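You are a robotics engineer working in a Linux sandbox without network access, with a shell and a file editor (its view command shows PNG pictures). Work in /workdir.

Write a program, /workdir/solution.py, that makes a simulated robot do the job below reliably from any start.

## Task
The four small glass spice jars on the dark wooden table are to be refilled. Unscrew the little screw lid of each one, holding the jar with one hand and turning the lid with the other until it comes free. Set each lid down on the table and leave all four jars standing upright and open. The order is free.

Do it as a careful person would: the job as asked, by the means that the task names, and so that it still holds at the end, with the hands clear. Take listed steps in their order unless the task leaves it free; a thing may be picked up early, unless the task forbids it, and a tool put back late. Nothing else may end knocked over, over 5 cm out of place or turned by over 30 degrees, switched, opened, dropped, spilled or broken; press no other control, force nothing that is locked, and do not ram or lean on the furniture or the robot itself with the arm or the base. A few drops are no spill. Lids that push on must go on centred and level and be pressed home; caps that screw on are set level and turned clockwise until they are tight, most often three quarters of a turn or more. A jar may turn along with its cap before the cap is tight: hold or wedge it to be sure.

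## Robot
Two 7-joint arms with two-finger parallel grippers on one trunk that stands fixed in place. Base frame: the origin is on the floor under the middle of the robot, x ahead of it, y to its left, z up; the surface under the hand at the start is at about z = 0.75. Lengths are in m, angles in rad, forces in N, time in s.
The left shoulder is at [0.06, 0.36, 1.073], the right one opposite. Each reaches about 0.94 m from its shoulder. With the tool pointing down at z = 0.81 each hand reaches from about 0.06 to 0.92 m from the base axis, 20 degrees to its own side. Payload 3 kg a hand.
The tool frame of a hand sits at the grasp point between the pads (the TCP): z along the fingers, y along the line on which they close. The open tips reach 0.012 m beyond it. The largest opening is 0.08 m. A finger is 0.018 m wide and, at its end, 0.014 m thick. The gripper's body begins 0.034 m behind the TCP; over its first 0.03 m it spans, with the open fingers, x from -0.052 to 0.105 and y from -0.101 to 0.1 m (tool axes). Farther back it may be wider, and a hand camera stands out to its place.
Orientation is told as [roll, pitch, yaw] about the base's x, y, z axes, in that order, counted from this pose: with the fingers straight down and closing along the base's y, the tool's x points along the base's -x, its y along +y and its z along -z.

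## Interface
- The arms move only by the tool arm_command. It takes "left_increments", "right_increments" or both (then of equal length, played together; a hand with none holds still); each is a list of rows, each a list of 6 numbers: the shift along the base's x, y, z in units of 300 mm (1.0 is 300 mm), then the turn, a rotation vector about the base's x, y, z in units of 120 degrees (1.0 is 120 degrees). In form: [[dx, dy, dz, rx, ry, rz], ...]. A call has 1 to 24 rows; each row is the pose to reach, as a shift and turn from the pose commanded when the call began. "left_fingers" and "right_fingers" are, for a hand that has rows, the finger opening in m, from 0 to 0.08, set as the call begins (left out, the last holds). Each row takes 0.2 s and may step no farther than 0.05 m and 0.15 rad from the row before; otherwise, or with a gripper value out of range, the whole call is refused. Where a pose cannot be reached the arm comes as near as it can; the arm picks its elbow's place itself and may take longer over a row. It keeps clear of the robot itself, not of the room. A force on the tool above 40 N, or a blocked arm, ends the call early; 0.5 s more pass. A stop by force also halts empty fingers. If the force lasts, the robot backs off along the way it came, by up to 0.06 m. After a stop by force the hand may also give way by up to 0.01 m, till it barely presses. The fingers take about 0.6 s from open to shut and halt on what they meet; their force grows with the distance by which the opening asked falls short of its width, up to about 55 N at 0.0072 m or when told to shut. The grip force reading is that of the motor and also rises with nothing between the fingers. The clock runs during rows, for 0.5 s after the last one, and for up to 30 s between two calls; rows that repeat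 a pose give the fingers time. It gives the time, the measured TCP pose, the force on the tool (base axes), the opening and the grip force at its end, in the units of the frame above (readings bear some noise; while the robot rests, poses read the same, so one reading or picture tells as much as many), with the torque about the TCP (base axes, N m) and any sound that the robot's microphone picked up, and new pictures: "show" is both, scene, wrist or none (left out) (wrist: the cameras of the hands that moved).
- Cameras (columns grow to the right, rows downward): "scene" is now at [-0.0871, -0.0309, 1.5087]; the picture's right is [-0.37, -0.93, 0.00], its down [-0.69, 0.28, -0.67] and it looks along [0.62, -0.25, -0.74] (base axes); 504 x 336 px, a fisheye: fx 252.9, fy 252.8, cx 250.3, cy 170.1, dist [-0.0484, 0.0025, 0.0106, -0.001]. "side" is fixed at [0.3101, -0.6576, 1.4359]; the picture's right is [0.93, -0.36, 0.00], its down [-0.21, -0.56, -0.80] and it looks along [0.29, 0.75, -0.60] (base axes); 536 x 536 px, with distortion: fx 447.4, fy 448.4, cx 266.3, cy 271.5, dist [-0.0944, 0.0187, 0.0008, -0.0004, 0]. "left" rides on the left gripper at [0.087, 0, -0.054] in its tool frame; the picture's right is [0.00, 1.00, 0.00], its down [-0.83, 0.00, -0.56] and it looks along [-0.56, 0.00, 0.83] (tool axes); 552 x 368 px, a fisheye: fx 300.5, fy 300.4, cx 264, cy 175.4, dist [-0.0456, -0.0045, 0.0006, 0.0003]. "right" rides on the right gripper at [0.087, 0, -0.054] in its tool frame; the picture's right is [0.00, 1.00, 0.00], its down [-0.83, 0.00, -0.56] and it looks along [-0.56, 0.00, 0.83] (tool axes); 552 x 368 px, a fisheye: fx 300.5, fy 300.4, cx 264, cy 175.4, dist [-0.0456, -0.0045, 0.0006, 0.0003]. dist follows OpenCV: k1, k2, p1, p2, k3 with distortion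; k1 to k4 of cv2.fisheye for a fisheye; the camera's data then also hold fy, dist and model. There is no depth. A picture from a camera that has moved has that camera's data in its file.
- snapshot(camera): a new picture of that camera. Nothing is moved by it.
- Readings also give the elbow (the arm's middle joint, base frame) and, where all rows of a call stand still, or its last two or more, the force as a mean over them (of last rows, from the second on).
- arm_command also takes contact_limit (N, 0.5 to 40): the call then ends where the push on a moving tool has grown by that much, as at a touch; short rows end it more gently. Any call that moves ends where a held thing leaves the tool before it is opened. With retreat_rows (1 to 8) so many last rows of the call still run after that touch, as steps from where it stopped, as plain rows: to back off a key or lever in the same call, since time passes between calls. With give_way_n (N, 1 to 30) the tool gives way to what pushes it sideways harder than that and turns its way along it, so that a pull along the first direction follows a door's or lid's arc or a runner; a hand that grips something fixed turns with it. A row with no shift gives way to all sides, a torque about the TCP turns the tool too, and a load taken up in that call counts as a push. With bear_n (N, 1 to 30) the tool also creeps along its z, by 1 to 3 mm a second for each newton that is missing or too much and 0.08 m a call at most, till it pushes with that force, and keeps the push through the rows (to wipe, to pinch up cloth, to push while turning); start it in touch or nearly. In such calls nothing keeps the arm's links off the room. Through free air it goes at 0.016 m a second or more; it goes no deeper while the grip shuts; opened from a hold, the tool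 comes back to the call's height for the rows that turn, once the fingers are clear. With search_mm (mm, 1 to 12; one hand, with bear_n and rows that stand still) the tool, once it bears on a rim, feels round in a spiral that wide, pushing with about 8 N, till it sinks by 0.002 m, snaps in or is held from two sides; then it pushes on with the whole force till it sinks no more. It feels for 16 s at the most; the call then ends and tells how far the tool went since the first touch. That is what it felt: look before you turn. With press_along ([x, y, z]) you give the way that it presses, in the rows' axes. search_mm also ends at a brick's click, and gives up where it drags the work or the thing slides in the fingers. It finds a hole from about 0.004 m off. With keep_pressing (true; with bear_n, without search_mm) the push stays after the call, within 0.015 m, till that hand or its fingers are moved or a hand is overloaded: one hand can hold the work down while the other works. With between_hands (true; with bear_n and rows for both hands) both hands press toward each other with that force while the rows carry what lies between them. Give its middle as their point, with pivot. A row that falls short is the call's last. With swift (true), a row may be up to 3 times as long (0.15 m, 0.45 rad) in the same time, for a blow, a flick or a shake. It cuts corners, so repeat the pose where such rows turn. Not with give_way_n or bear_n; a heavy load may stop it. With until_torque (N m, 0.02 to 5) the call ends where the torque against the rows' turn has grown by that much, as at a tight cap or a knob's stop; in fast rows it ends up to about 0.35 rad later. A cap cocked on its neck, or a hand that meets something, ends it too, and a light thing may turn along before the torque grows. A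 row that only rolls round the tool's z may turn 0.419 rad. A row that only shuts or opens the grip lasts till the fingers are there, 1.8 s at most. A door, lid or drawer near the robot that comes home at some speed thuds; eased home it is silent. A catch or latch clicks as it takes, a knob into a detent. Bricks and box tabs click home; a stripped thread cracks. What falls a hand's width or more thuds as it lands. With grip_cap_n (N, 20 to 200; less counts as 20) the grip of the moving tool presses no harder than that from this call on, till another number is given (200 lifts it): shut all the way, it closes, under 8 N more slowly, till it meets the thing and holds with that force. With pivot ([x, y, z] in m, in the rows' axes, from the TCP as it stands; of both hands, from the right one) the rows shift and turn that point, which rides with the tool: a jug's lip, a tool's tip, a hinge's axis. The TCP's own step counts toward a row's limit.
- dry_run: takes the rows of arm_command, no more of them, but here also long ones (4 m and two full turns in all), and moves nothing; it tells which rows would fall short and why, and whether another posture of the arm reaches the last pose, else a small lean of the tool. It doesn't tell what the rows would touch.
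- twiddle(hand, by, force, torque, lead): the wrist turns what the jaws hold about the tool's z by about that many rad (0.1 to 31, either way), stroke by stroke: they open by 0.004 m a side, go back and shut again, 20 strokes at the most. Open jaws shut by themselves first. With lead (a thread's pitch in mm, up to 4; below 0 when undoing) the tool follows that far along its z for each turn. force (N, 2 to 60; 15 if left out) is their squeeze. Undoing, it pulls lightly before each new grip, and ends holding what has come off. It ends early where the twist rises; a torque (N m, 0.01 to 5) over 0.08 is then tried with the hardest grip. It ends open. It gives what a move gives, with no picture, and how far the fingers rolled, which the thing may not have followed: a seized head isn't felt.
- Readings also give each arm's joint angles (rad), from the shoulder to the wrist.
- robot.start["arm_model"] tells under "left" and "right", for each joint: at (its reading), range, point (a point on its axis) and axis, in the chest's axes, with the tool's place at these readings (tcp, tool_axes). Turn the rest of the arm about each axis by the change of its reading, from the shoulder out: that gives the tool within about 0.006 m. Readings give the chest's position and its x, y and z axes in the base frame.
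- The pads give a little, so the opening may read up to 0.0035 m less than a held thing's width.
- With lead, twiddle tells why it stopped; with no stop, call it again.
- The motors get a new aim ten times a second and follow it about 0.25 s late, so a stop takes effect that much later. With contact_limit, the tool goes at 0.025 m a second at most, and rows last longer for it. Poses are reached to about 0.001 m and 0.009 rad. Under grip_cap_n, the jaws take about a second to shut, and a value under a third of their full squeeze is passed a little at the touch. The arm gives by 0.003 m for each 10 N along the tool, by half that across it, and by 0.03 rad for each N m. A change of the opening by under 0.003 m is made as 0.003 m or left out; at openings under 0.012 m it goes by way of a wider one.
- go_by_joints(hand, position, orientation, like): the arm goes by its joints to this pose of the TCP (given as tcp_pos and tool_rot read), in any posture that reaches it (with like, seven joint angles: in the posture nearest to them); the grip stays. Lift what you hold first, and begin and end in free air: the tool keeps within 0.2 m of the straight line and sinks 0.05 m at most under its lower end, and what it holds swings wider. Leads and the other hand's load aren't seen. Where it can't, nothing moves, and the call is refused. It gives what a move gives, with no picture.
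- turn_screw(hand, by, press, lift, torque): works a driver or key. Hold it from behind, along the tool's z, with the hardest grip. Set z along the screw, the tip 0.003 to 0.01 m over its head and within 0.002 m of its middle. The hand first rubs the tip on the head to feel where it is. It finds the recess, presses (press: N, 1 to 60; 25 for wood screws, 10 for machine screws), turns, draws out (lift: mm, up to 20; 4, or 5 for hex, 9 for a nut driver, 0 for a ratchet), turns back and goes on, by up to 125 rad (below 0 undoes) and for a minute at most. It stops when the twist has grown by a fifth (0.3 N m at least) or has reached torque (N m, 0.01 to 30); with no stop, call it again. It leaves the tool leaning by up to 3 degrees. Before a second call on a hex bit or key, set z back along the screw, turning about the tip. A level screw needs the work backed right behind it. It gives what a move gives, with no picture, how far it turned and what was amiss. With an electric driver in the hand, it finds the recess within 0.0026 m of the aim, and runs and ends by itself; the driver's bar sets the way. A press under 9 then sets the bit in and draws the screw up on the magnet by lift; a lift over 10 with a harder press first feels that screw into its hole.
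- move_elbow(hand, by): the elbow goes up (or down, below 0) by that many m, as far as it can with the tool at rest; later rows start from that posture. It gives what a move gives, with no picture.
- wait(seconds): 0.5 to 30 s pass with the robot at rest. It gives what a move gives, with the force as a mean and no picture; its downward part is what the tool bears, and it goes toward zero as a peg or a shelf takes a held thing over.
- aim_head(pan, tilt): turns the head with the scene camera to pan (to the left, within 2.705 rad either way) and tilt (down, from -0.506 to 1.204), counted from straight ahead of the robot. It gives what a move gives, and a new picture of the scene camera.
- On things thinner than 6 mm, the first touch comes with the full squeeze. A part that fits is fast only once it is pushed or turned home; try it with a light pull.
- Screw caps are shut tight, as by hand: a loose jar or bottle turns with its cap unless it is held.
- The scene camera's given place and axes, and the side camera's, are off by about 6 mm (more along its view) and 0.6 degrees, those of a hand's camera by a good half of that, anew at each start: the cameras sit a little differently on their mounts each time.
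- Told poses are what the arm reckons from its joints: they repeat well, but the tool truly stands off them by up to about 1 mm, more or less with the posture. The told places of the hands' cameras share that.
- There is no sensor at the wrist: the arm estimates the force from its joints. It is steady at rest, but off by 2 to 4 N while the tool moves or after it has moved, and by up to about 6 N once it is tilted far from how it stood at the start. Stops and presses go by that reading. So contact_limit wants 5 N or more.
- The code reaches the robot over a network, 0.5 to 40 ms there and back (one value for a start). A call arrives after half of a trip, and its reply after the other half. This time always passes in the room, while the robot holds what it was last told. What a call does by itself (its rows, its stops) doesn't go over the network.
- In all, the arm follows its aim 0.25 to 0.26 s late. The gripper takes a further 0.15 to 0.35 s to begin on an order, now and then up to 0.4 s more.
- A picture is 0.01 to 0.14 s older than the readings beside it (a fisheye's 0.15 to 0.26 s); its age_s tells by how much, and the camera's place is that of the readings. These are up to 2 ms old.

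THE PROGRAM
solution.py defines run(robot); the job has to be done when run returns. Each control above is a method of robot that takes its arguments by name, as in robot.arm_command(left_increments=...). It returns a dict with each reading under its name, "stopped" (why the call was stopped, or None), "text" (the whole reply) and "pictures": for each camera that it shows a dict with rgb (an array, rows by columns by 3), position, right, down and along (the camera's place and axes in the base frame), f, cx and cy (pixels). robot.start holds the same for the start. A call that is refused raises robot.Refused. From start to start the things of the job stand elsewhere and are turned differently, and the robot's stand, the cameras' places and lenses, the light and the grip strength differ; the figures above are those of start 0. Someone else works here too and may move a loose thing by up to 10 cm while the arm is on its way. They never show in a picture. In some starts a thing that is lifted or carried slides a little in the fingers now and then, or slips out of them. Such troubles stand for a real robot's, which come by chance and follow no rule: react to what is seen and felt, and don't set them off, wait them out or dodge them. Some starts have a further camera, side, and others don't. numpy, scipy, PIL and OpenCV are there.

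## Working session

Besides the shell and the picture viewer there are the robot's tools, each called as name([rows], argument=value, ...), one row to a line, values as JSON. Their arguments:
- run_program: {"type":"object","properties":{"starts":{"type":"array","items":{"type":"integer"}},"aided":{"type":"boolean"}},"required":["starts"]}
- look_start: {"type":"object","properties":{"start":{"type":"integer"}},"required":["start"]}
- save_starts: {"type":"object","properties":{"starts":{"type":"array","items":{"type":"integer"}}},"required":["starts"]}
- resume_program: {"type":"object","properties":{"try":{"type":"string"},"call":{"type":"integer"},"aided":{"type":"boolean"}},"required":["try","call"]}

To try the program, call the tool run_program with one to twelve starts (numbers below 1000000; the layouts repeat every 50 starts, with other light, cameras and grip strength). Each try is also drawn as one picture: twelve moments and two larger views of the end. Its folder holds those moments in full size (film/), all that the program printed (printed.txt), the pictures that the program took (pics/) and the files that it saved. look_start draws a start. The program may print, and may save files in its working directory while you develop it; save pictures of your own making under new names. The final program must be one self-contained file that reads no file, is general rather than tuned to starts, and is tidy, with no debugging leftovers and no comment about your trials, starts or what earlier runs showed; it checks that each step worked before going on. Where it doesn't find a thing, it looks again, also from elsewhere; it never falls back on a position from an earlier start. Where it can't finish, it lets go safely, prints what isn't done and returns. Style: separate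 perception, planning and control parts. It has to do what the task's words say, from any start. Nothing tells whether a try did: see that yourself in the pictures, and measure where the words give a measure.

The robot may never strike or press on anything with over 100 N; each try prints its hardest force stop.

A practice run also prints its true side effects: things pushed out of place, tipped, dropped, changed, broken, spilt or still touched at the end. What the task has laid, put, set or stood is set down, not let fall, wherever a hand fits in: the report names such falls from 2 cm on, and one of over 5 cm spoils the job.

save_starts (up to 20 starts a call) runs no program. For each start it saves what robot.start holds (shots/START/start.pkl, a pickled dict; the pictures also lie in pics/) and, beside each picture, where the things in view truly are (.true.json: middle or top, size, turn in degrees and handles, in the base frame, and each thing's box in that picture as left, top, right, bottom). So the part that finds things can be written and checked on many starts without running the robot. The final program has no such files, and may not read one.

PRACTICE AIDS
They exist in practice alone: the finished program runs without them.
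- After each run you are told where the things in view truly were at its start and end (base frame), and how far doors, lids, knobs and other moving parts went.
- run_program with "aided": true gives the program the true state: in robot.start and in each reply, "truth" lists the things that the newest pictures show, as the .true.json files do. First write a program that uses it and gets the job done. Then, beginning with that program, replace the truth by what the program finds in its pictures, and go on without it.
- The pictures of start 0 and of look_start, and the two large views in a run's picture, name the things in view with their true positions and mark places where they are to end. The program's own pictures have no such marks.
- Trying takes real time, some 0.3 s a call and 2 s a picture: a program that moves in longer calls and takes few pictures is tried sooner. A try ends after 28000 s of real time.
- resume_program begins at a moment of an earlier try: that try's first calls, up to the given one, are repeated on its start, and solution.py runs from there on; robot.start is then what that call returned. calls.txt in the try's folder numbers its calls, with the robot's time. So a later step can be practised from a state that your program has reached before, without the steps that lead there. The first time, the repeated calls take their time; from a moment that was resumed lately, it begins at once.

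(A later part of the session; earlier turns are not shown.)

```bash
cd /workdir && cat dev/build.sh && wc -l dev/p*.py && cat dev/p0_head.py dev/p6_control.py
```

```text
cd /workdir/dev; cat p[0-9]_*.py $1 > ../solution.py; python3 -c "import ast;ast.parse(open('/workdir/solution.py').read())"; wc -l ../solution.py
  256 dev/p0_head.py
   70 dev/p1_view.py
  295 dev/p2_lids.py
   86 dev/p3_table.py
   69 dev/p4_things.py
  396 dev/p5_plan.py
  149 dev/p6_control.py
  315 dev/p7_job.py
   24 dev/pulls.py
 1660 total
"""Unscrew the four spice jars and set their lids down on the table.

One hand, held level with its camera up, grips a jar where it stands. The other hand, leaning
away from it, turns the lid in strokes until a light pull lifts it, and sets it down nearby.
A jar that both hands cannot get at is first carried, just above the table, to a place where
they can, and is put back at the end. A hand leaves only once its camera shows that what it
held stays behind. The table is surveyed after every step, so that a thing that was moved is
found again, and a lid that fell is taken up and set down properly.

Parts: models of the things and the robot, perception, planning, control, the job.
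"""
import contextlib
import functools
import heapq
import itertools
from dataclasses import dataclass, field, replace

import cv2
import numpy as np
from scipy import ndimage, optimize
from scipy.spatial.transform import Rotation

# ======================================================================================
# Models of the things and of the robot
# ======================================================================================

HANDS = ("left", "right")
OTHER = {"left": "right", "right": "left"}
SIDE = {"left": 1.0, "right": -1.0}
UP = np.array([0.0, 0.0, 1.0])

TABLE_Z = 0.75
JAR_COUNT = 4
JAR_RADIUS = 0.0215
JAR_TOP = TABLE_Z + 0.103
NECK_RADIUS = 0.017
RIM_TOP = TABLE_Z + 0.0995
SPICE_TOP = TABLE_Z + 0.065
LID_RADIUS = 0.0195
LID_HEIGHT = 0.018
LAID_LID_TOP = TABLE_Z + LID_HEIGHT
CRATE_TOP = TABLE_Z + 0.105
PUMPKIN_TOP = TABLE_Z + 0.18
IN_PLACE = 0.036

FULL_OPENING = 0.08
FINGERS_DOWN = np.diag([-1.0, 1.0, -1.0])


@dataclass(frozen=True)
class Kind:
    """A kind of thing: the height of the disc that it shows from above, and how it is taken from above."""
    name: str
    top: float
    grip_z: float
    grip_radius: float
    leans: tuple = (0.0, 20.0, -20.0, 35.0)


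SHUT_JAR = Kind("shut jar", JAR_TOP, JAR_TOP - 0.006, LID_RADIUS)
OPEN_JAR = Kind("open jar", SPICE_TOP, JAR_TOP - 0.006, NECK_RADIUS)
LID = Kind("lid", LAID_LID_TOP, LAID_LID_TOP - 0.001, LID_RADIUS, leans=(0.0, 20.0, -20.0, 30.0, -45.0))


def turn(axis, angle):
    """Rotation matrices about the x (0), y (1) or z (2) axis."""
    angle = np.asarray(angle, float)
    i, j = (axis + 1) % 3, (axis + 2) % 3
    matrix = np.zeros(angle.shape + (3, 3))
    matrix[..., axis, axis] = 1.0
    matrix[..., i, i] = matrix[..., j, j] = np.cos(angle)
    matrix[..., j, i] = np.sin(angle)
    matrix[..., i, j] = -np.sin(angle)
    return matrix


def attitude(heading, lean=0.0, roll=0.0):
    """Tool axes with the fingers swung up from straight down by `lean`, toward `heading` (degrees)."""
    heading, lean, roll = np.radians([heading, lean, roll])
    return turn(2, heading) @ turn(1, -lean) @ FINGERS_DOWN @ turn(2, roll)


def direction(heading):
    return np.array([np.cos(np.radians(heading)), np.sin(np.radians(heading)), 0.0])


def at_height(xy, z):
    xy = np.asarray(xy, float)[..., :2]
    return np.concatenate([xy, np.full(xy.shape[:-1] + (1,), z)], axis=-1)


def distance(a, b):
    return np.linalg.norm(np.asarray(a)[..., :2] - np.asarray(b)[..., :2], axis=-1)


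def sphere_row(start, end, radius, count):
    return np.column_stack([np.linspace(start, end, count), np.full(count, radius)])


def hand_spheres(opening):
    """The gripper as spheres (x, y, z, radius) in the tool frame."""
    parts = [sphere_row([0, -0.08, -0.065], [0, 0.08, -0.065], 0.024, 9),
             sphere_row([0, -0.075, -0.09], [0, 0.075, -0.09], 0.028, 7),
             sphere_row([0, -0.07, -0.128], [0, 0.07, -0.128], 0.027, 5),
             sphere_row([-0.039, 0, -0.052], [-0.039, 0, -0.072], 0.017, 3),
             sphere_row([0.04, 0, -0.091], [0.07, 0, -0.078], 0.008, 3),
             sphere_row([0.093, 0, -0.066], [0.093, 0, -0.066], 0.02, 1)]
    for side in (-1, 1):
        pad = opening / 2
        parts += [sphere_row([side * 0.009, -0.09, -0.047], [side * 0.009, 0.09, -0.047], 0.013, 11),
                  sphere_row([0, side * (pad + 0.006), 0.003], [0, side * (pad + 0.006), -0.005], 0.011, 2),
                  sphere_row([0, side * (pad + 0.014), -0.017], [0, side * (pad + 0.015), -0.03], 0.013, 2)]
    return np.vstack(parts)


def place_hand(position, axes, opening):
    spheres = hand_spheres(opening)
    return np.column_stack([position + spheres[:, :3] @ axes.T, spheres[:, 3]])


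class Arm:
    """Kinematics and shape of one arm. Points are given for the arm stretched straight up."""

    ELBOW = np.array([0.0825, 0.0, 0.316])
    WRIST = np.array([0.0, 0.0, 0.7])
    TOOL = np.array([-0.088, 0.0, 0.907])
    PIVOTS = (np.zeros(3), np.zeros(3), np.zeros(3), ELBOW, WRIST, WRIST, TOOL)
    AXES = (2, 1, 2, 1, 2, 1, 2)
    LINKS = {
        0: np.vstack([sphere_row([0, 0, -0.28], [0, 0, -0.06], 0.07, 4),
                      sphere_row([0, -0.065, 0], [0, 0.065, 0], 0.064, 3)]),
        2: np.vstack([sphere_row([0, 0, 0.08], [0, 0, 0.24], 0.062, 4),
                      sphere_row([0.04, 0, 0.28], [0.04, 0, 0.28], 0.065, 1)]),
        3: np.vstack([sphere_row([0.0825, -0.055, 0.316], [0.0825, 0.055, 0.316], 0.06, 3),
                      sphere_row([0.04, 0, 0.36], [0, 0, 0.41], 0.064, 2)]),
        4: np.vstack([sphere_row([0, 0, 0.45], [0, 0.01, 0.52], 0.058, 3),
                      sphere_row([0, 0.055, 0.56], [0, 0.09, 0.64], 0.04, 3),
                      sphere_row([0, 0.04, 0.7], [0, 0.075, 0.7], 0.056, 2)]),
        5: np.vstack([sphere_row([0, 0, 0.7], [-0.045, 0, 0.69], 0.053, 2),
                      sphere_row([-0.088, 0, 0.66], [-0.088, 0, 0.78], 0.047, 6)]),
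    }
    UPPER_ARM = slice(0, 12)
    WRIST_AND_HAND = slice(23, None)
    MOVING = slice(7, None)

    def __init__(self, start, hand):
        model = start["arm_model"][hand]
        self.shoulder = np.add(model["point"][0], start["chest position"])
        self.limits = np.array(model["range"])
        self.mirror = np.sign(model["axis"][0][2])
        self.signs = np.where(np.array(self.AXES) == 2, self.mirror, 1.0)

    def frames(self, joints):
        joints = np.atleast_2d(joints) * self.signs
        axes = np.tile(np.eye(3), (len(joints), 1, 1))
        origin = np.tile(self.shoulder, (len(joints), 1))
        frames = []
        for pivot, axis, angle in zip(self.PIVOTS, self.AXES, joints.T):
            step = turn(axis, angle)
            origin = origin + np.einsum("nij,nj->ni", axes, pivot - step @ pivot)
            axes = axes @ step
            frames.append((axes, origin))
        return frames

    def tool(self, joints):
        axes, origin = self.frames(joints)[-1]
        return axes @ self.TOOL + origin, axes

    def spheres(self, joints, opening=FULL_OPENING):
        """Spheres (posture, sphere, xyzr) that cover the arm and its hand."""
        frames = self.frames(joints)
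        links = {k: spheres * [1, self.mirror, 1, 1] for k, spheres in self.LINKS.items()}
        links[6] = hand_spheres(opening) + np.append(self.TOOL, 0)
        parts = []
        for k, spheres in links.items():
            axes, origin = frames[k]
            centres = spheres[:, :3] @ axes.transpose(0, 2, 1) + origin[:, None]
            radii = np.broadcast_to(spheres[:, 3:], centres.shape[:2] + (1,))
            parts.append(np.concatenate([centres, radii], axis=2))
        return np.concatenate(parts, axis=1)

    def margin(self, joints):
        """How far a posture is from the nearest joint limit, or from a stretched elbow."""
        to_limit = np.minimum(joints - self.limits[:, 0], self.limits[:, 1] - joints).min(-1)
        return np.minimum(to_limit, joints[..., 3] - 0.55)

    def postures(self, position, axes, samples=120):
        """Postures that reach a tool pose, in closed form for a sweep of the last joint."""
        q7 = np.linspace(*self.limits[6], samples) * self.signs[6]
        link6 = axes @ turn(2, -q7)
        wrist = position + link6 @ (self.WRIST - self.TOOL)
        reach = np.einsum("nji,nj->ni", link6, self.shoulder - wrist)
        forearm = self.WRIST - self.ELBOW
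        upper, fore = np.linalg.norm(self.ELBOW), np.linalg.norm(forearm)
        cosine = (upper ** 2 + fore ** 2 - (reach ** 2).sum(1)) / (2 * upper * fore)
        q4 = (np.pi - np.arccos(np.clip(cosine, -1, 1))
              + np.arctan2(self.ELBOW[0], self.ELBOW[2]) + np.arctan2(self.ELBOW[0], forearm[2]))
        bent = turn(1, -q4) @ -self.ELBOW - forearm
        sine = -reach[:, 1] / bent[:, 0]
        valid = (np.abs(cosine) < 1) & (np.abs(sine) < 1)
        found = []
        for q5 in (np.arcsin(np.clip(sine, -1, 1)), np.pi - np.arcsin(np.clip(sine, -1, 1))):
            q6 = np.arctan2(bent[:, 0] * np.cos(q5), bent[:, 2]) - np.arctan2(reach[:, 0], reach[:, 2])
            link3 = link6 @ turn(1, -q6) @ turn(2, -q5) @ turn(1, -q4)
            for s in (1, -1):
                q1 = np.arctan2(s * link3[:, 1, 2], s * link3[:, 0, 2])
                q2 = s * np.arccos(np.clip(link3[:, 2, 2], -1, 1))
                q3 = np.arctan2(s * link3[:, 2, 1], -s * link3[:, 2, 0])
                found.append((np.column_stack([q1, q2, q3, q4, q5, q6, q7]) * self.signs)[valid])
        middle = self.limits.mean(1)
        joints = (np.vstack(found) - middle + np.pi) % (2 * np.pi) - np.pi + middle
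        return joints[self.margin(joints) > 0]

    def step_toward(self, joints, position, axes):
        """One damped least-squares step of several postures toward a pose, and the error before it."""
        frames = self.frames(joints)
        tool_axes, origin = frames[-1]
        tool = tool_axes @ self.TOOL + origin
        twist = Rotation.from_matrix(axes @ tool_axes.transpose(0, 2, 1)).as_rotvec()
        error = np.hstack([position - tool, 0.3 * twist])
        jacobian = np.empty((len(joints), 6, 7))
        for k, (link_axes, link_origin) in enumerate(frames):
            axis = link_axes[:, :, self.AXES[k]] * self.signs[k]
            jacobian[:, :3, k] = np.cross(axis, tool - link_axes @ self.PIVOTS[k] - link_origin)
            jacobian[:, 3:, k] = 0.3 * axis
        transposed = jacobian.transpose(0, 2, 1)
        weights = np.linalg.solve(jacobian @ transposed + 1e-4 * np.eye(6), error[..., None])
        return joints + (transposed @ weights)[..., 0], np.linalg.norm(error, axis=1)

    def follow(self, joints, poses):
        """Postures (start, pose, joint) along poses when the joints move least, and which starts keep up."""
        joints = np.atleast_2d(joints)
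        path, keeps_up = [], np.ones(len(joints), bool)
        for position, axes in poses:
            before = joints
            for _ in range(3):
                joints, error = self.step_toward(joints, position, axes)
            keeps_up &= (error < 0.002) & (np.abs(joints - before).max(1) < 0.6)
            path.append(joints)
        return np.stack(path, axis=1), keeps_up


def between(start, end, step=0.04, angle_step=0.25):
    """Poses along the straight way from one pose to another, without the first."""
    shift = end[0] - start[0]
    twist = Rotation.from_matrix(end[1] @ start[1].T).as_rotvec()
    count = int(np.ceil(max(np.linalg.norm(shift) / step, np.linalg.norm(twist) / angle_step, 1)))
    return [(start[0] + shift * k / count, Rotation.from_rotvec(twist * k / count).as_matrix() @ start[1])
            for k in range(1, count + 1)]


def along(poses, step=0.04, angle_step=0.25):
    """Poses along the straight ways that join several poses, without the first."""
    return [pose for start, end in zip(poses, poses[1:]) for pose in between(start, end, step, angle_step)]


# ======================================================================================
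# Control
# ======================================================================================

LIGHT_GRIP, FULL_GRIP = 25.0, 200.0


class Trouble(Exception):
    """A step did not go as planned."""


class Snag(Exception):
    """A thing does not come off a pad, so the hand must not be moved."""


def persistently(step, *arguments):
    """Do a step that is safe to repeat, up to three times if it is cut short."""
    for _ in range(2):
        with contextlib.suppress(Trouble):
            return step(*arguments)
    return step(*arguments)


class Body:
    """Moves the robot, keeps its latest readings, and checks that each move arrived."""

    ROW_SHIFT, ROW_TURN, ROWS_PER_CALL = 0.3, np.radians(120.0), 20

    def __init__(self, robot):
        self.robot = robot
        self.state = dict(robot.start)
        self.arms = {hand: Arm(robot.start, hand) for hand in HANDS}
        self.aims = {hand: self.pose(hand) for hand in HANDS}

    def pose(self, hand):
        axes = Rotation.from_euler("xyz", self.state[f"{hand}_tool_rot"]).as_matrix() @ FINGERS_DOWN
        return np.array(self.state[f"{hand}_tcp_pos"], float), axes

    def joints(self, hand):
        return np.array(self.state[f"{hand}_joint angles"], float)

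    def width(self, hand):
        return self.state[f"{hand}_gripper_width"]

    def force(self, hand):
        return np.array(self.state[f"{hand}_force"], float)

    def spheres(self):
        return np.vstack([self.arms[hand].spheres(self.joints(hand), self.width(hand))[0] for hand in HANDS])

    def call(self, control, **arguments):
        try:
            reply = getattr(self.robot, control)(**arguments)
        except self.robot.Refused as refusal:
            raise Trouble(f"{control} was refused: {refusal}") from refusal
        self.state.update(reply)
        return reply

    def settle(self):
        self.call("wait", seconds=0.5)

    def picture(self, camera):
        return self.call("snapshot", camera=camera)["pictures"][camera]

    def move(self, hand, poses, step=0.03, **options):
        """Go straight from pose to pose. Gives the reason if the move was stopped, else None."""
        way = along([self.aims[hand]] + poses, step, 0.13)
        for first in range(0, len(way), self.ROWS_PER_CALL):
            part = way[first:first + self.ROWS_PER_CALL]
            position, axes = self.aims[hand]
            rows = [np.append((p - position) / self.ROW_SHIFT,
                              Rotation.from_matrix(a @ axes.T).as_rotvec() / self.ROW_TURN).tolist() for p, a in part]
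            stopped = self.call("arm_command", **{f"{hand}_increments": rows}, **options)["stopped"]
            self.aims[hand] = self.pose(hand) if stopped else part[-1]
            if stopped:
                return stopped
        return None

    def check_arrival(self, hand, stopped):
        (position, axes), (aim, aim_axes) = self.pose(hand), self.aims[hand]
        if stopped or np.linalg.norm(position - aim) > 0.008 or np.abs(axes - aim_axes).max() > 0.08:
            self.aims[hand] = position, axes
            raise Trouble(f"the {hand} hand did not arrive: {stopped or 'it fell short'}")

    def go(self, hand, poses, step=0.03, **options):
        self.check_arrival(hand, self.move(hand, poses, step, **options))

    def feel_way(self, hand, poses):
        """Go slowly, and give up at a touch."""
        self.go(hand, poses, 0.008, contact_limit=8.0)

    def swing(self, hand, pose, joints):
        """Go to a pose by the joints, into a given posture."""
        orientation = Rotation.from_matrix(pose[1] @ FINGERS_DOWN).as_euler("xyz")
        reply = self.call("go_by_joints", hand=hand, position=pose[0].tolist(), orientation=orientation.tolist(),
                          like=joints.tolist())
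        self.aims[hand] = pose
        self.check_arrival(hand, reply["stopped"])

    def set_fingers(self, hand, opening, force=FULL_GRIP):
        self.move(hand, [self.aims[hand]], grip_cap_n=force, **{f"{hand}_fingers": opening})

    def open(self, hand, opening):
        for _ in range(3):
            if abs(self.width(hand) - opening) < 0.004:
                return
            self.set_fingers(hand, opening)
        raise Trouble(f"the {hand} hand did not open")

    def holds(self, hand, radius):
        return abs(self.width(hand) - 2 * radius + 0.001) < 0.005

    def grip(self, hand, radius, force):
        self.set_fingers(hand, 0.0, force)
        if self.width(hand) > 2 * radius + 0.001:
            self.set_fingers(hand, 0.0, force)
        if not self.holds(hand, radius):
            raise Trouble(f"the {hand} hand shut to {self.width(hand):.4f} m instead of {2 * radius} m")

    def check_load(self, hand, kind):
        if not self.holds(hand, kind.grip_radius):
            raise Trouble(f"the {kind.name} slid out of the {hand} hand")

    def lower(self, hand, kind):
        """Lower a load until something bears it. Gives the tool's height then, or None if nothing did."""
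        position, axes = self.aims[hand]
        touched = self.move(hand, [(at_height(position, kind.grip_z - 0.014), axes)], 0.002, contact_limit=6.0)
        return self.pose(hand)[0][2] if touched else None

    def set_down(self, hand, kind):
        """Rest a load on the table. Gives how far it has slid down in the fingers."""
        self.check_load(hand, kind)
        height = self.lower(hand, kind)
        self.check_load(hand, kind)
        if height is None or height > kind.grip_z + 0.015:
            raise Trouble(f"the {kind.name} did not meet the table where it should")
        return height - kind.grip_z

    @contextlib.contextmanager
    def carrying(self, hand, kind):
        """If the way is cut short with the load still in the hand, lower the load so that it can be let go."""
        try:
            yield
        except Trouble:
            if self.holds(hand, kind.grip_radius):
                self.lower(hand, kind)
            raise
```

```bash
cd /workdir && cat dev/p7_job.py
```

```text
# ======================================================================================
# The job
# ======================================================================================

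class Job:
    """Looks at the table, does one thing, and looks again, until nothing is left to do."""

    REST = {hand: (np.array([0.4, 0.33 * SIDE[hand], 1.23]), attitude(-18.0 * SIDE[hand])) for hand in HANDS}
    LOOKOUTS = {hand: [(np.array([0.42, 0.12 * side, 1.1]), attitude(35.0 * side)),
                       (np.array([0.58, 0.25 * side, 1.12]), attitude(-90.0 * side))] for hand, side in SIDE.items()}
    MOST_ROUNDS = 40
    MOST_FAILURES = 5
    MOST_STROKES = 12
    MOST_RELEASES = 10

    def __init__(self, robot):
        self.body = Body(robot)
        self.calibration = Calibration()
        self.inventory = Inventory()
        self.table = self.planner = None

    # ---- looking ----

    def view(self, camera):
        spheres = self.body.spheres()
        above_jars = spheres[spheres[:, 2] + spheres[:, 3] > JAR_TOP]
        return View(camera, self.body.picture(camera), above_jars, self.calibration.errors[camera])

    def room(self):
        jars, lids = ([thing.place for thing in self.inventory.of(*kinds)] for kinds in ([SHUT_JAR, OPEN_JAR], [LID]))
        return Room(self.table, jars, lids, NO_SPHERES)

    def tour(self, hand, poses, look):
        """Take a hand to those of the poses that are free, look from each, and bring it back to rest."""
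        room = self.planner.with_other_at_rest(self.room(), hand)
        try:
            for pose in poses:
                if self.planner.can_follow(hand, self.body.joints(hand), [pose], room):
                    self.body.go(hand, [pose], 0.04)
                    self.body.settle()
                    look()
        finally:
            self.rest(hand)

    def survey(self):
        """Find what is on the table, with both hands at rest; if something is missed, from other places too."""
        def take_stock():
            self.inventory.update(find_things(views, self.table, self.calibration.tolerance()), self.calibration)

        for hand in HANDS:
            if not np.allclose(self.body.pose(hand)[0], self.REST[hand][0], atol=0.01):
                self.rest(hand)
        self.body.settle()
        views = [self.view(camera) for camera in HANDS + ("scene",)]
        self.table = self.table or Table(views)
        self.table.follow_pumpkin(views[-1])
        take_stock()
        for hand in HANDS:
            if not self.inventory.all_seen():
                persistently(self.tour, hand, self.LOOKOUTS[hand], lambda: views.append(self.view(hand)))
                take_stock()

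    def sight(self, hand, thing, tolerance):
        sighting = sight_again(self.view(hand), thing.kind.top, thing.place, tolerance)
        if sighting is None:
            raise Trouble(f"the {hand} camera does not show {thing}")
        return sighting

    def look_closer(self, hand, thing):
        """Check with a hand's camera that a thing is still at its place, and note the place more exactly."""
        self.body.settle()
        if not thing.lid_may_sit_askew():
            thing.place = self.sight(hand, thing, 0.012).place()
        elif fit_jar([self.view(hand)], thing.place, 0.004)[1] < 0.48:
            raise Trouble(f"the {hand} camera does not show the glass of {thing}")

    def calibrate(self, hand):
        """Look at one shut jar from several sides, which tells how the hand's camera sits on its mount."""
        jars = [jar for jar in self.inventory.of(SHUT_JAR) if jar.track]
        if not jars:
            raise Trouble("no shut jar is in sight")
        jar = min(jars, key=lambda jar: distance(jar.place, [0.5, 0.1 * SIDE[hand]]) + jar.failures)
        poses = [(at_height(jar.place, JAR_TOP + 0.12), attitude(heading * SIDE[hand])) for heading in (20, -50, -120)]
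        with self.counting_failures(jar):
            self.tour(hand, poses, lambda: jar.track.append(self.sight(hand, jar, 0.018)))
        self.calibration.learn([jar.track for jar in jars])

    # ---- acting ----

    def rest(self, hand):
        persistently(self.body.swing, hand, self.REST[hand], self.planner.resting[hand])

    def opens_free(self, hand):
        """Open the fingers in small stages. Tells whether the thing between them is seen to stay behind."""
        width, views = self.body.width(hand), []
        for wider in (0.006, 0.012, 0.018):
            self.body.open(hand, width + wider)
            views.append(self.view(hand))
            if len(views) > 1 and not shifted_between_pads(*views[-2:], self.body.pose(hand)[0]):
                return True
        return False

    def let_go(self, hand, get_help):
        """Let go of whatever is held. If it clings to a pad, grip it again and start anew, now and then with help."""
        for release in range(self.MOST_RELEASES):
            if release:
                self.body.set_fingers(hand, 0.0, LIGHT_GRIP)
            if self.body.width(hand) < 2 * NECK_RADIUS - 0.006:
                return
            if get_help and release % 3 == 2:
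                get_help()
            if self.opens_free(hand):
                return
        raise Snag(f"a thing clings to the open {hand} hand, which therefore stays where it is")

    def pull_free(self, plan):
        """Steady a jar by its top while the hand to which it clings opens wide, and keep up that pull for a while."""
        holder = plan.holder.hand
        place = self.body.pose(holder)[0] - 0.003 * direction(plan.heading)
        _, above, (_, axes), _ = turn_poses(place, plan.heading)
        with contextlib.suppress(Trouble), self.at_work(plan.turner, LID_OPENING) as turner:
            self.body.go(turner, [above], 0.02)
            self.body.feel_way(turner, [(at_height(place, OPEN_JAR.grip_z), axes)])
            self.body.set_fingers(turner, 0.0)
            self.body.set_fingers(holder, FULL_OPENING)
            self.body.call("wait", seconds=10.0)
            self.body.set_fingers(holder, 2 * JAR_RADIUS + 0.006)

    @contextlib.contextmanager
    def at_work(self, reach, opening, get_help=None):
        """Bring a hand over its work; afterwards, whatever happened, let go and take it back to rest."""
        hand = reach.hand
        try:
            self.body.open(hand, opening)
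            self.body.swing(hand, reach.poses[0], reach.postures[0])
            yield hand
        finally:
            if self.body.width(hand) < 2 * JAR_RADIUS + 0.004:
                self.let_go(hand, get_help)
            self.body.open(hand, opening)
            position, axes = self.body.aims[hand]
            if position[2] < HOVER_Z - 0.01:
                persistently(self.body.go, hand, [(at_height(position, HOVER_Z), axes)], 0.02)
            self.rest(hand)

    def open_jar(self, jar, plan):
        with self.at_work(plan.holder, HOLD_OPENING, lambda: self.pull_free(plan)) as holder:
            self.hold_jar(holder, jar, plan.heading)
            with self.at_work(plan.turner, LID_OPENING) as turner:
                jar.lid_in_doubt = True
                self.unscrew(turner, jar.place, plan.heading)
                self.lay_lid_down(turner, plan.reserved)
                jar.kind, jar.lid_in_doubt = OPEN_JAR, False
                self.inventory.things.append(Thing(LID, self.body.pose(turner)[0][:2], set_down=True))

    def hold_jar(self, hand, jar, heading):
        (above, axes), _, _ = hold_poses(jar.place, heading)
        self.body.go(hand, [(at_height(above, JAR_TOP + 0.075), axes)])
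        for stage in (1, 2):
            self.look_closer(hand, jar)
            self.body.feel_way(hand, [hold_poses(jar.place, heading)[stage]])
        self.body.grip(hand, JAR_RADIUS, FULL_GRIP)
        if not jar.lid_may_sit_askew():
            self.look_closer(hand, jar)

    def unscrew(self, hand, xy, heading):
        """Turn the lid stroke by stroke, until a light pull lifts it."""
        _, above, begin, end = turn_poses(xy, heading)
        self.body.go(hand, [above], 0.02)
        self.body.feel_way(hand, [begin])
        for stroke in range(self.MOST_STROKES):
            self.body.grip(hand, LID_RADIUS, FULL_GRIP)
            if stroke == 0 and self.lid_lifts(hand):
                return
            self.body.go(hand, [(end[0] + 0.0012 * UP, end[1])])
            if not self.body.holds(OTHER[hand], JAR_RADIUS):
                raise Trouble("the jar is no longer held")
            if self.lid_lifts(hand):
                return
            self.body.open(hand, LID_OPENING)
            self.body.go(hand, [begin])
        raise Trouble("the lid did not come free")

    def lid_lifts(self, hand):
        """Pull lightly on the lid, and a little farther if it follows. If the thread holds it back, ease off."""
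        position, axes = self.body.aims[hand]

        def height_and_tension():
            return np.array([self.body.pose(hand)[0][2], (self.body.force(OTHER[hand]) - self.body.force(hand))[2] / 2])

        before = height_and_tension()
        for pull in (0.005, 0.008):
            self.body.go(hand, [(position + pull * UP, axes)], 0.002)
            rise, tension = height_and_tension() - before
            self.body.check_load(hand, LID)
            if rise < pull - 0.0025 or tension > 3.2:
                self.body.go(hand, [(position, axes)])
                return False
        return True

    def lay_lid_down(self, hand, reserved):
        """Take the freed lid to a place on the table; if it can't be set down there, to another."""
        holder = OTHER[hand]
        room = self.room().beside(self.body.arms[holder], self.body.joints(holder), 2 * JAR_RADIUS)
        with self.body.carrying(hand, LID):
            for _ in range(3):
                way = self.planner.lid_way(hand, self.body.joints(hand), room, reserved)
                if way is None:
                    break
                try:
                    self.body.go(hand, way[:1], 0.008)
                    self.body.go(hand, way[1:2], 0.02)
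                    self.body.feel_way(hand, way[2:])
                    self.body.set_down(hand, LID)
                    return
                except Trouble:
                    self.body.check_load(hand, LID)
                    room.lids.append(way[-1][0][:2])
            raise Trouble("there is no place for the lid")

    def transfer(self, thing, plan):
        with self.at_work(plan.reach, LID_OPENING) as hand:
            self.take_from_above(hand, thing, plan.reach.poses[0][1])
            thing.moves.append(plan)
            thing.moved_at = self.body.state["time"]
            try:
                self.carry(hand, thing.kind, plan)
            finally:
                thing.place = self.body.pose(hand)[0][:2]
            thing.set_down = True

    def take_from_above(self, hand, thing, axes):
        camera_dip = max(-axes[2, 0], 0.0)
        self.body.go(hand, [(at_height(thing.place, thing.kind.grip_z + 0.11 - 0.06 * camera_dip), axes)], 0.02)
        self.look_closer(hand, thing)
        self.body.feel_way(hand, [(at_height(thing.place, thing.kind.grip_z + rise), axes) for rise in (0.04, 0.0)])
        self.body.grip(hand, thing.kind.grip_radius, LIGHT_GRIP)

    def carry(self, hand, kind, plan):
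        """Carry a load along its route, resting it now and then. If it has slid, it stays there to be taken anew."""
        axes, z = plan.reach.poses[0][1], kind.grip_z + plan.lift
        legs = np.array_split(plan.route[1:], 1 + (len(plan.route) - 2) // 6 if plan.lift == LOW_LIFT else 1)
        with self.body.carrying(hand, kind):
            for leg in legs:
                self.body.go(hand, [(at_height(self.body.aims[hand][0], z), axes)], 0.005)
                self.body.go(hand, [(at_height(xy, z), axes) for xy in leg], 0.012)
                if self.body.set_down(hand, kind) > 0.004:
                    return

    # ---- deciding ----

    @staticmethod
    @contextlib.contextmanager
    def counting_failures(thing):
        thing.failures += 1
        yield
        thing.failures = 0

    def carry_out(self, thing, plan):
        with self.counting_failures(thing):
            (self.open_jar if isinstance(plan, Opening) else self.transfer)(thing, plan)

    def attempt(self, step, *arguments):
        """Do a step and look at the table afresh. Tells whether the step went through."""
        went_through = False
        try:
            step(*arguments)
            went_through = True
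        except Trouble as trouble:
            print(f"Looking again, because {trouble}.")
        self.survey()
        return went_through

    def prepare(self):
        for hand in HANDS:
            persistently(self.body.go, hand, [self.REST[hand]], 0.04)
        self.body.call("aim_head", pan=0.0, tilt=0.85)
        self.planner = Planner(self.body.arms, {hand: self.body.joints(hand) for hand in HANDS})
        self.survey()
        for hand in HANDS:
            any(self.attempt(self.calibrate, hand) for _ in range(3))

    def work(self):
        self.prepare()
        for _ in range(self.MOST_ROUNDS):
            things = [thing for thing in self.inventory.things if thing.track and thing.failures < self.MOST_FAILURES]
            step = next(self.planner.steps(things, self.room()), None)
            if step is None:
                break
            self.attempt(self.carry_out, *step)

    def shortfalls(self):
        """What the latest survey shows as not done."""
        for kind, things in ((SHUT_JAR, "jars"), (LID, "lids")):
            if self.inventory.missing(kind):
                yield f"{self.inventory.missing(kind)} of the {things} could not be found"
        for thing in self.inventory.things:
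            if not thing.track:
                yield f"{thing} is no longer seen"
            elif thing.kind is SHUT_JAR:
                yield f"{thing} has not been opened"
            elif thing.is_away():
                yield f"{thing} has not been put back"
            elif thing.kind is LID and not thing.set_down:
                yield f"{thing} lies where it fell"


def run(robot):
    job, reasons = Job(robot), []
    try:
        job.work()
    except (Trouble, Snag) as trouble:
        reasons.append(f"the work was stopped, because {trouble}")
    shortfalls = "; ".join([*reasons, *job.shortfalls()])
    print(f"Not done: {shortfalls}." if shortfalls else "All four jars stand open, and their lids lie on the table.")
```

View /workdir/runs/054_start717/film.png

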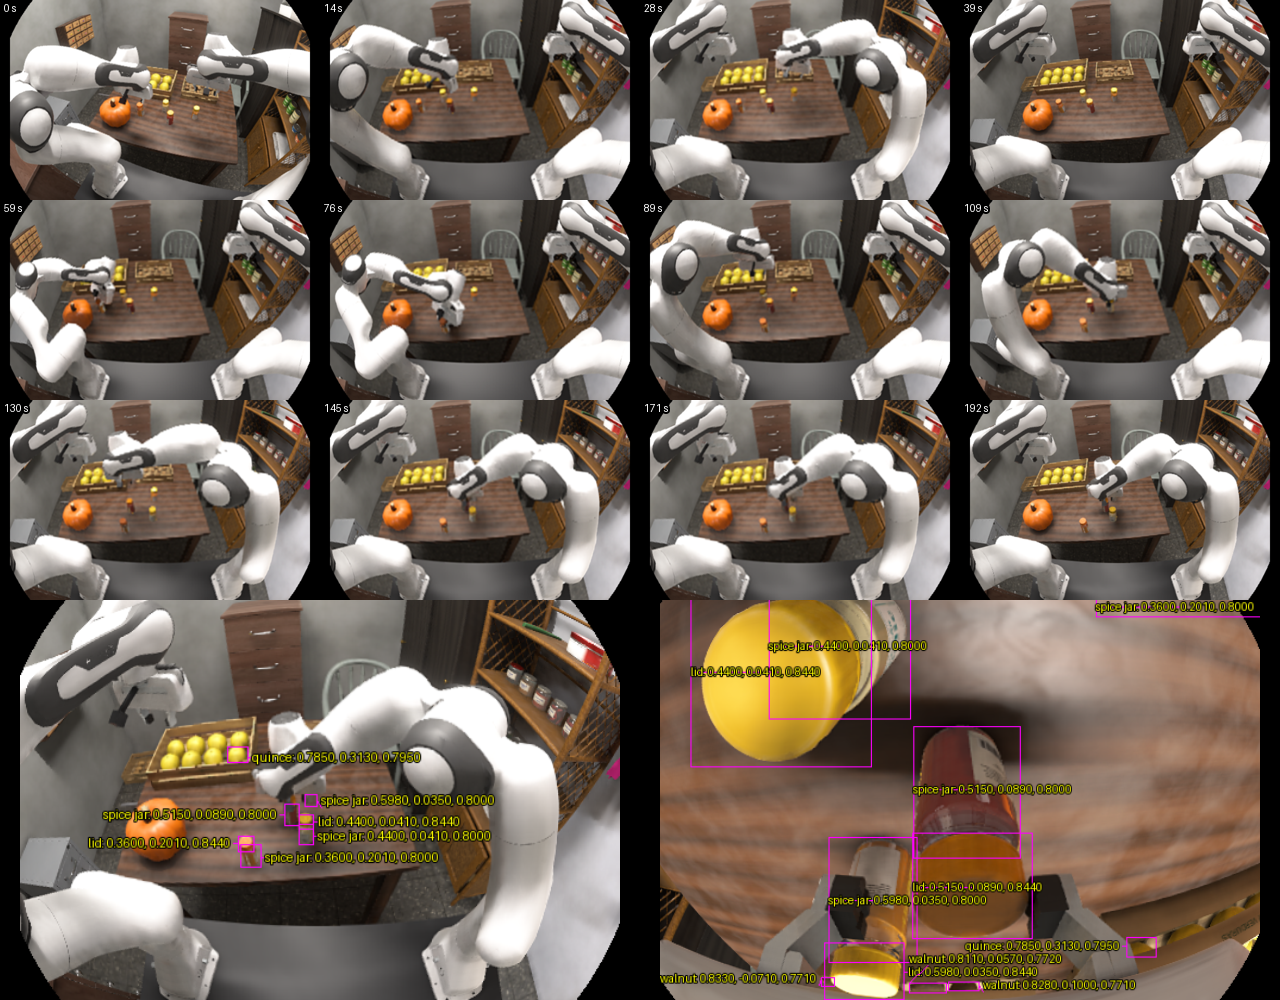

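```bash
cd /workdir && sed -n 80,170p runs/054_start717/calls.txt | cut -c1-260; ls runs/054_start717/pics | tail -40
```

```text
80 115.4 s arm_command
81 115.4 s snapshot
82 116.3 s arm_command
83 118.5 s arm_command
84 120.4 s go_by_joints
85 121.4 s wait
86 121.4 s snapshot
87 121.4 s snapshot
88 121.4 s snapshot
89 127.6 s arm_command
90 130.3 s go_by_joints
91 131.4 s arm_command
92 132.4 s wait
93 132.4 s snapshot
94 137.4 s arm_command
95 139.1 s arm_command
96 140.0 s arm_command
97 142.5 s arm_command
98 143.7 s arm_command
99 144.8 s arm_command
100 144.8 s snapshot
101 145.7 s arm_command
102 145.7 s snapshot
103 146.8 s arm_command
104 146.8 s snapshot
105 148.8 s arm_command
106 149.8 s arm_command
107 149.9 s snapshot
108 150.8 s arm_command
109 150.8 s snapshot
110 151.7 s arm_command
111 151.7 s snapshot
112 153.4 s arm_command
113 154.5 s arm_command
114 154.5 s snapshot
115 155.4 s arm_command
116 155.4 s snapshot
117 156.6 s arm_command
118 156.6 s snapshot
119 158.5 s arm_command
120 159.6 s arm_command
121 159.6 s snapshot
122 160.7 s arm_command
123 160.7 s snapshot
124 161.8 s arm_command
125 161.8 s snapshot
126 163.5 s arm_command
127 164.9 s arm_command
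128 164.9 s snapshot
129 166.0 s arm_command
130 166.0 s snapshot
131 166.9 s arm_command
132 166.9 s snapshot
133 168.9 s arm_command
134 170.3 s arm_command
135 170.3 s snapshot
136 171.2 s arm_command
137 171.2 s snapshot
138 172.1 s arm_command
139 172.1 s snapshot
140 173.8 s arm_command
141 174.9 s arm_command
142 174.9 s snapshot
143 176.1 s arm_command
144 176.1 s snapshot
145 177.2 s arm_command
146 177.2 s snapshot
147 178.9 s arm_command
148 180.0 s arm_command
149 180.0 s snapshot
150 181.1 s arm_command
151 181.1 s snapshot
152 182.2 s arm_command
153 182.2 s snapshot
154 183.9 s arm_command
155 185.0 s arm_command
156 185.1 s snapshot
157 186.0 s arm_command
158 186.0 s snapshot
159 186.9 s arm_command
160 186.9 s snapshot
161 188.6 s arm_command
162 189.9 s arm_command
163 189.9 s snapshot
164 191.0 s arm_command
165 191.0 s snapshot
166 192.2 s arm_command
167 192.2 s snapshot
143_right.json
143_right.png
146_right.json
146_right.png
149_right.json
149_right.png
151_right.json
151_right.png
153_right.json
153_right.png
156_right.json
156_right.png
159_right.json
159_right.png
161_right.json
161_right.png
164_right.json
164_right.png
166_right.json
166_right.png
168_right.json
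168_right.png
171_right.json
171_right.png
174_right.json
174_right.png
176_right.json
176_right.png
179_right.json
179_right.png
181_right.json
181_right.png
183_right.json
183_right.png
186_right.json
186_right.png
189_right.json
189_right.png
191_right.json
191_right.png
```

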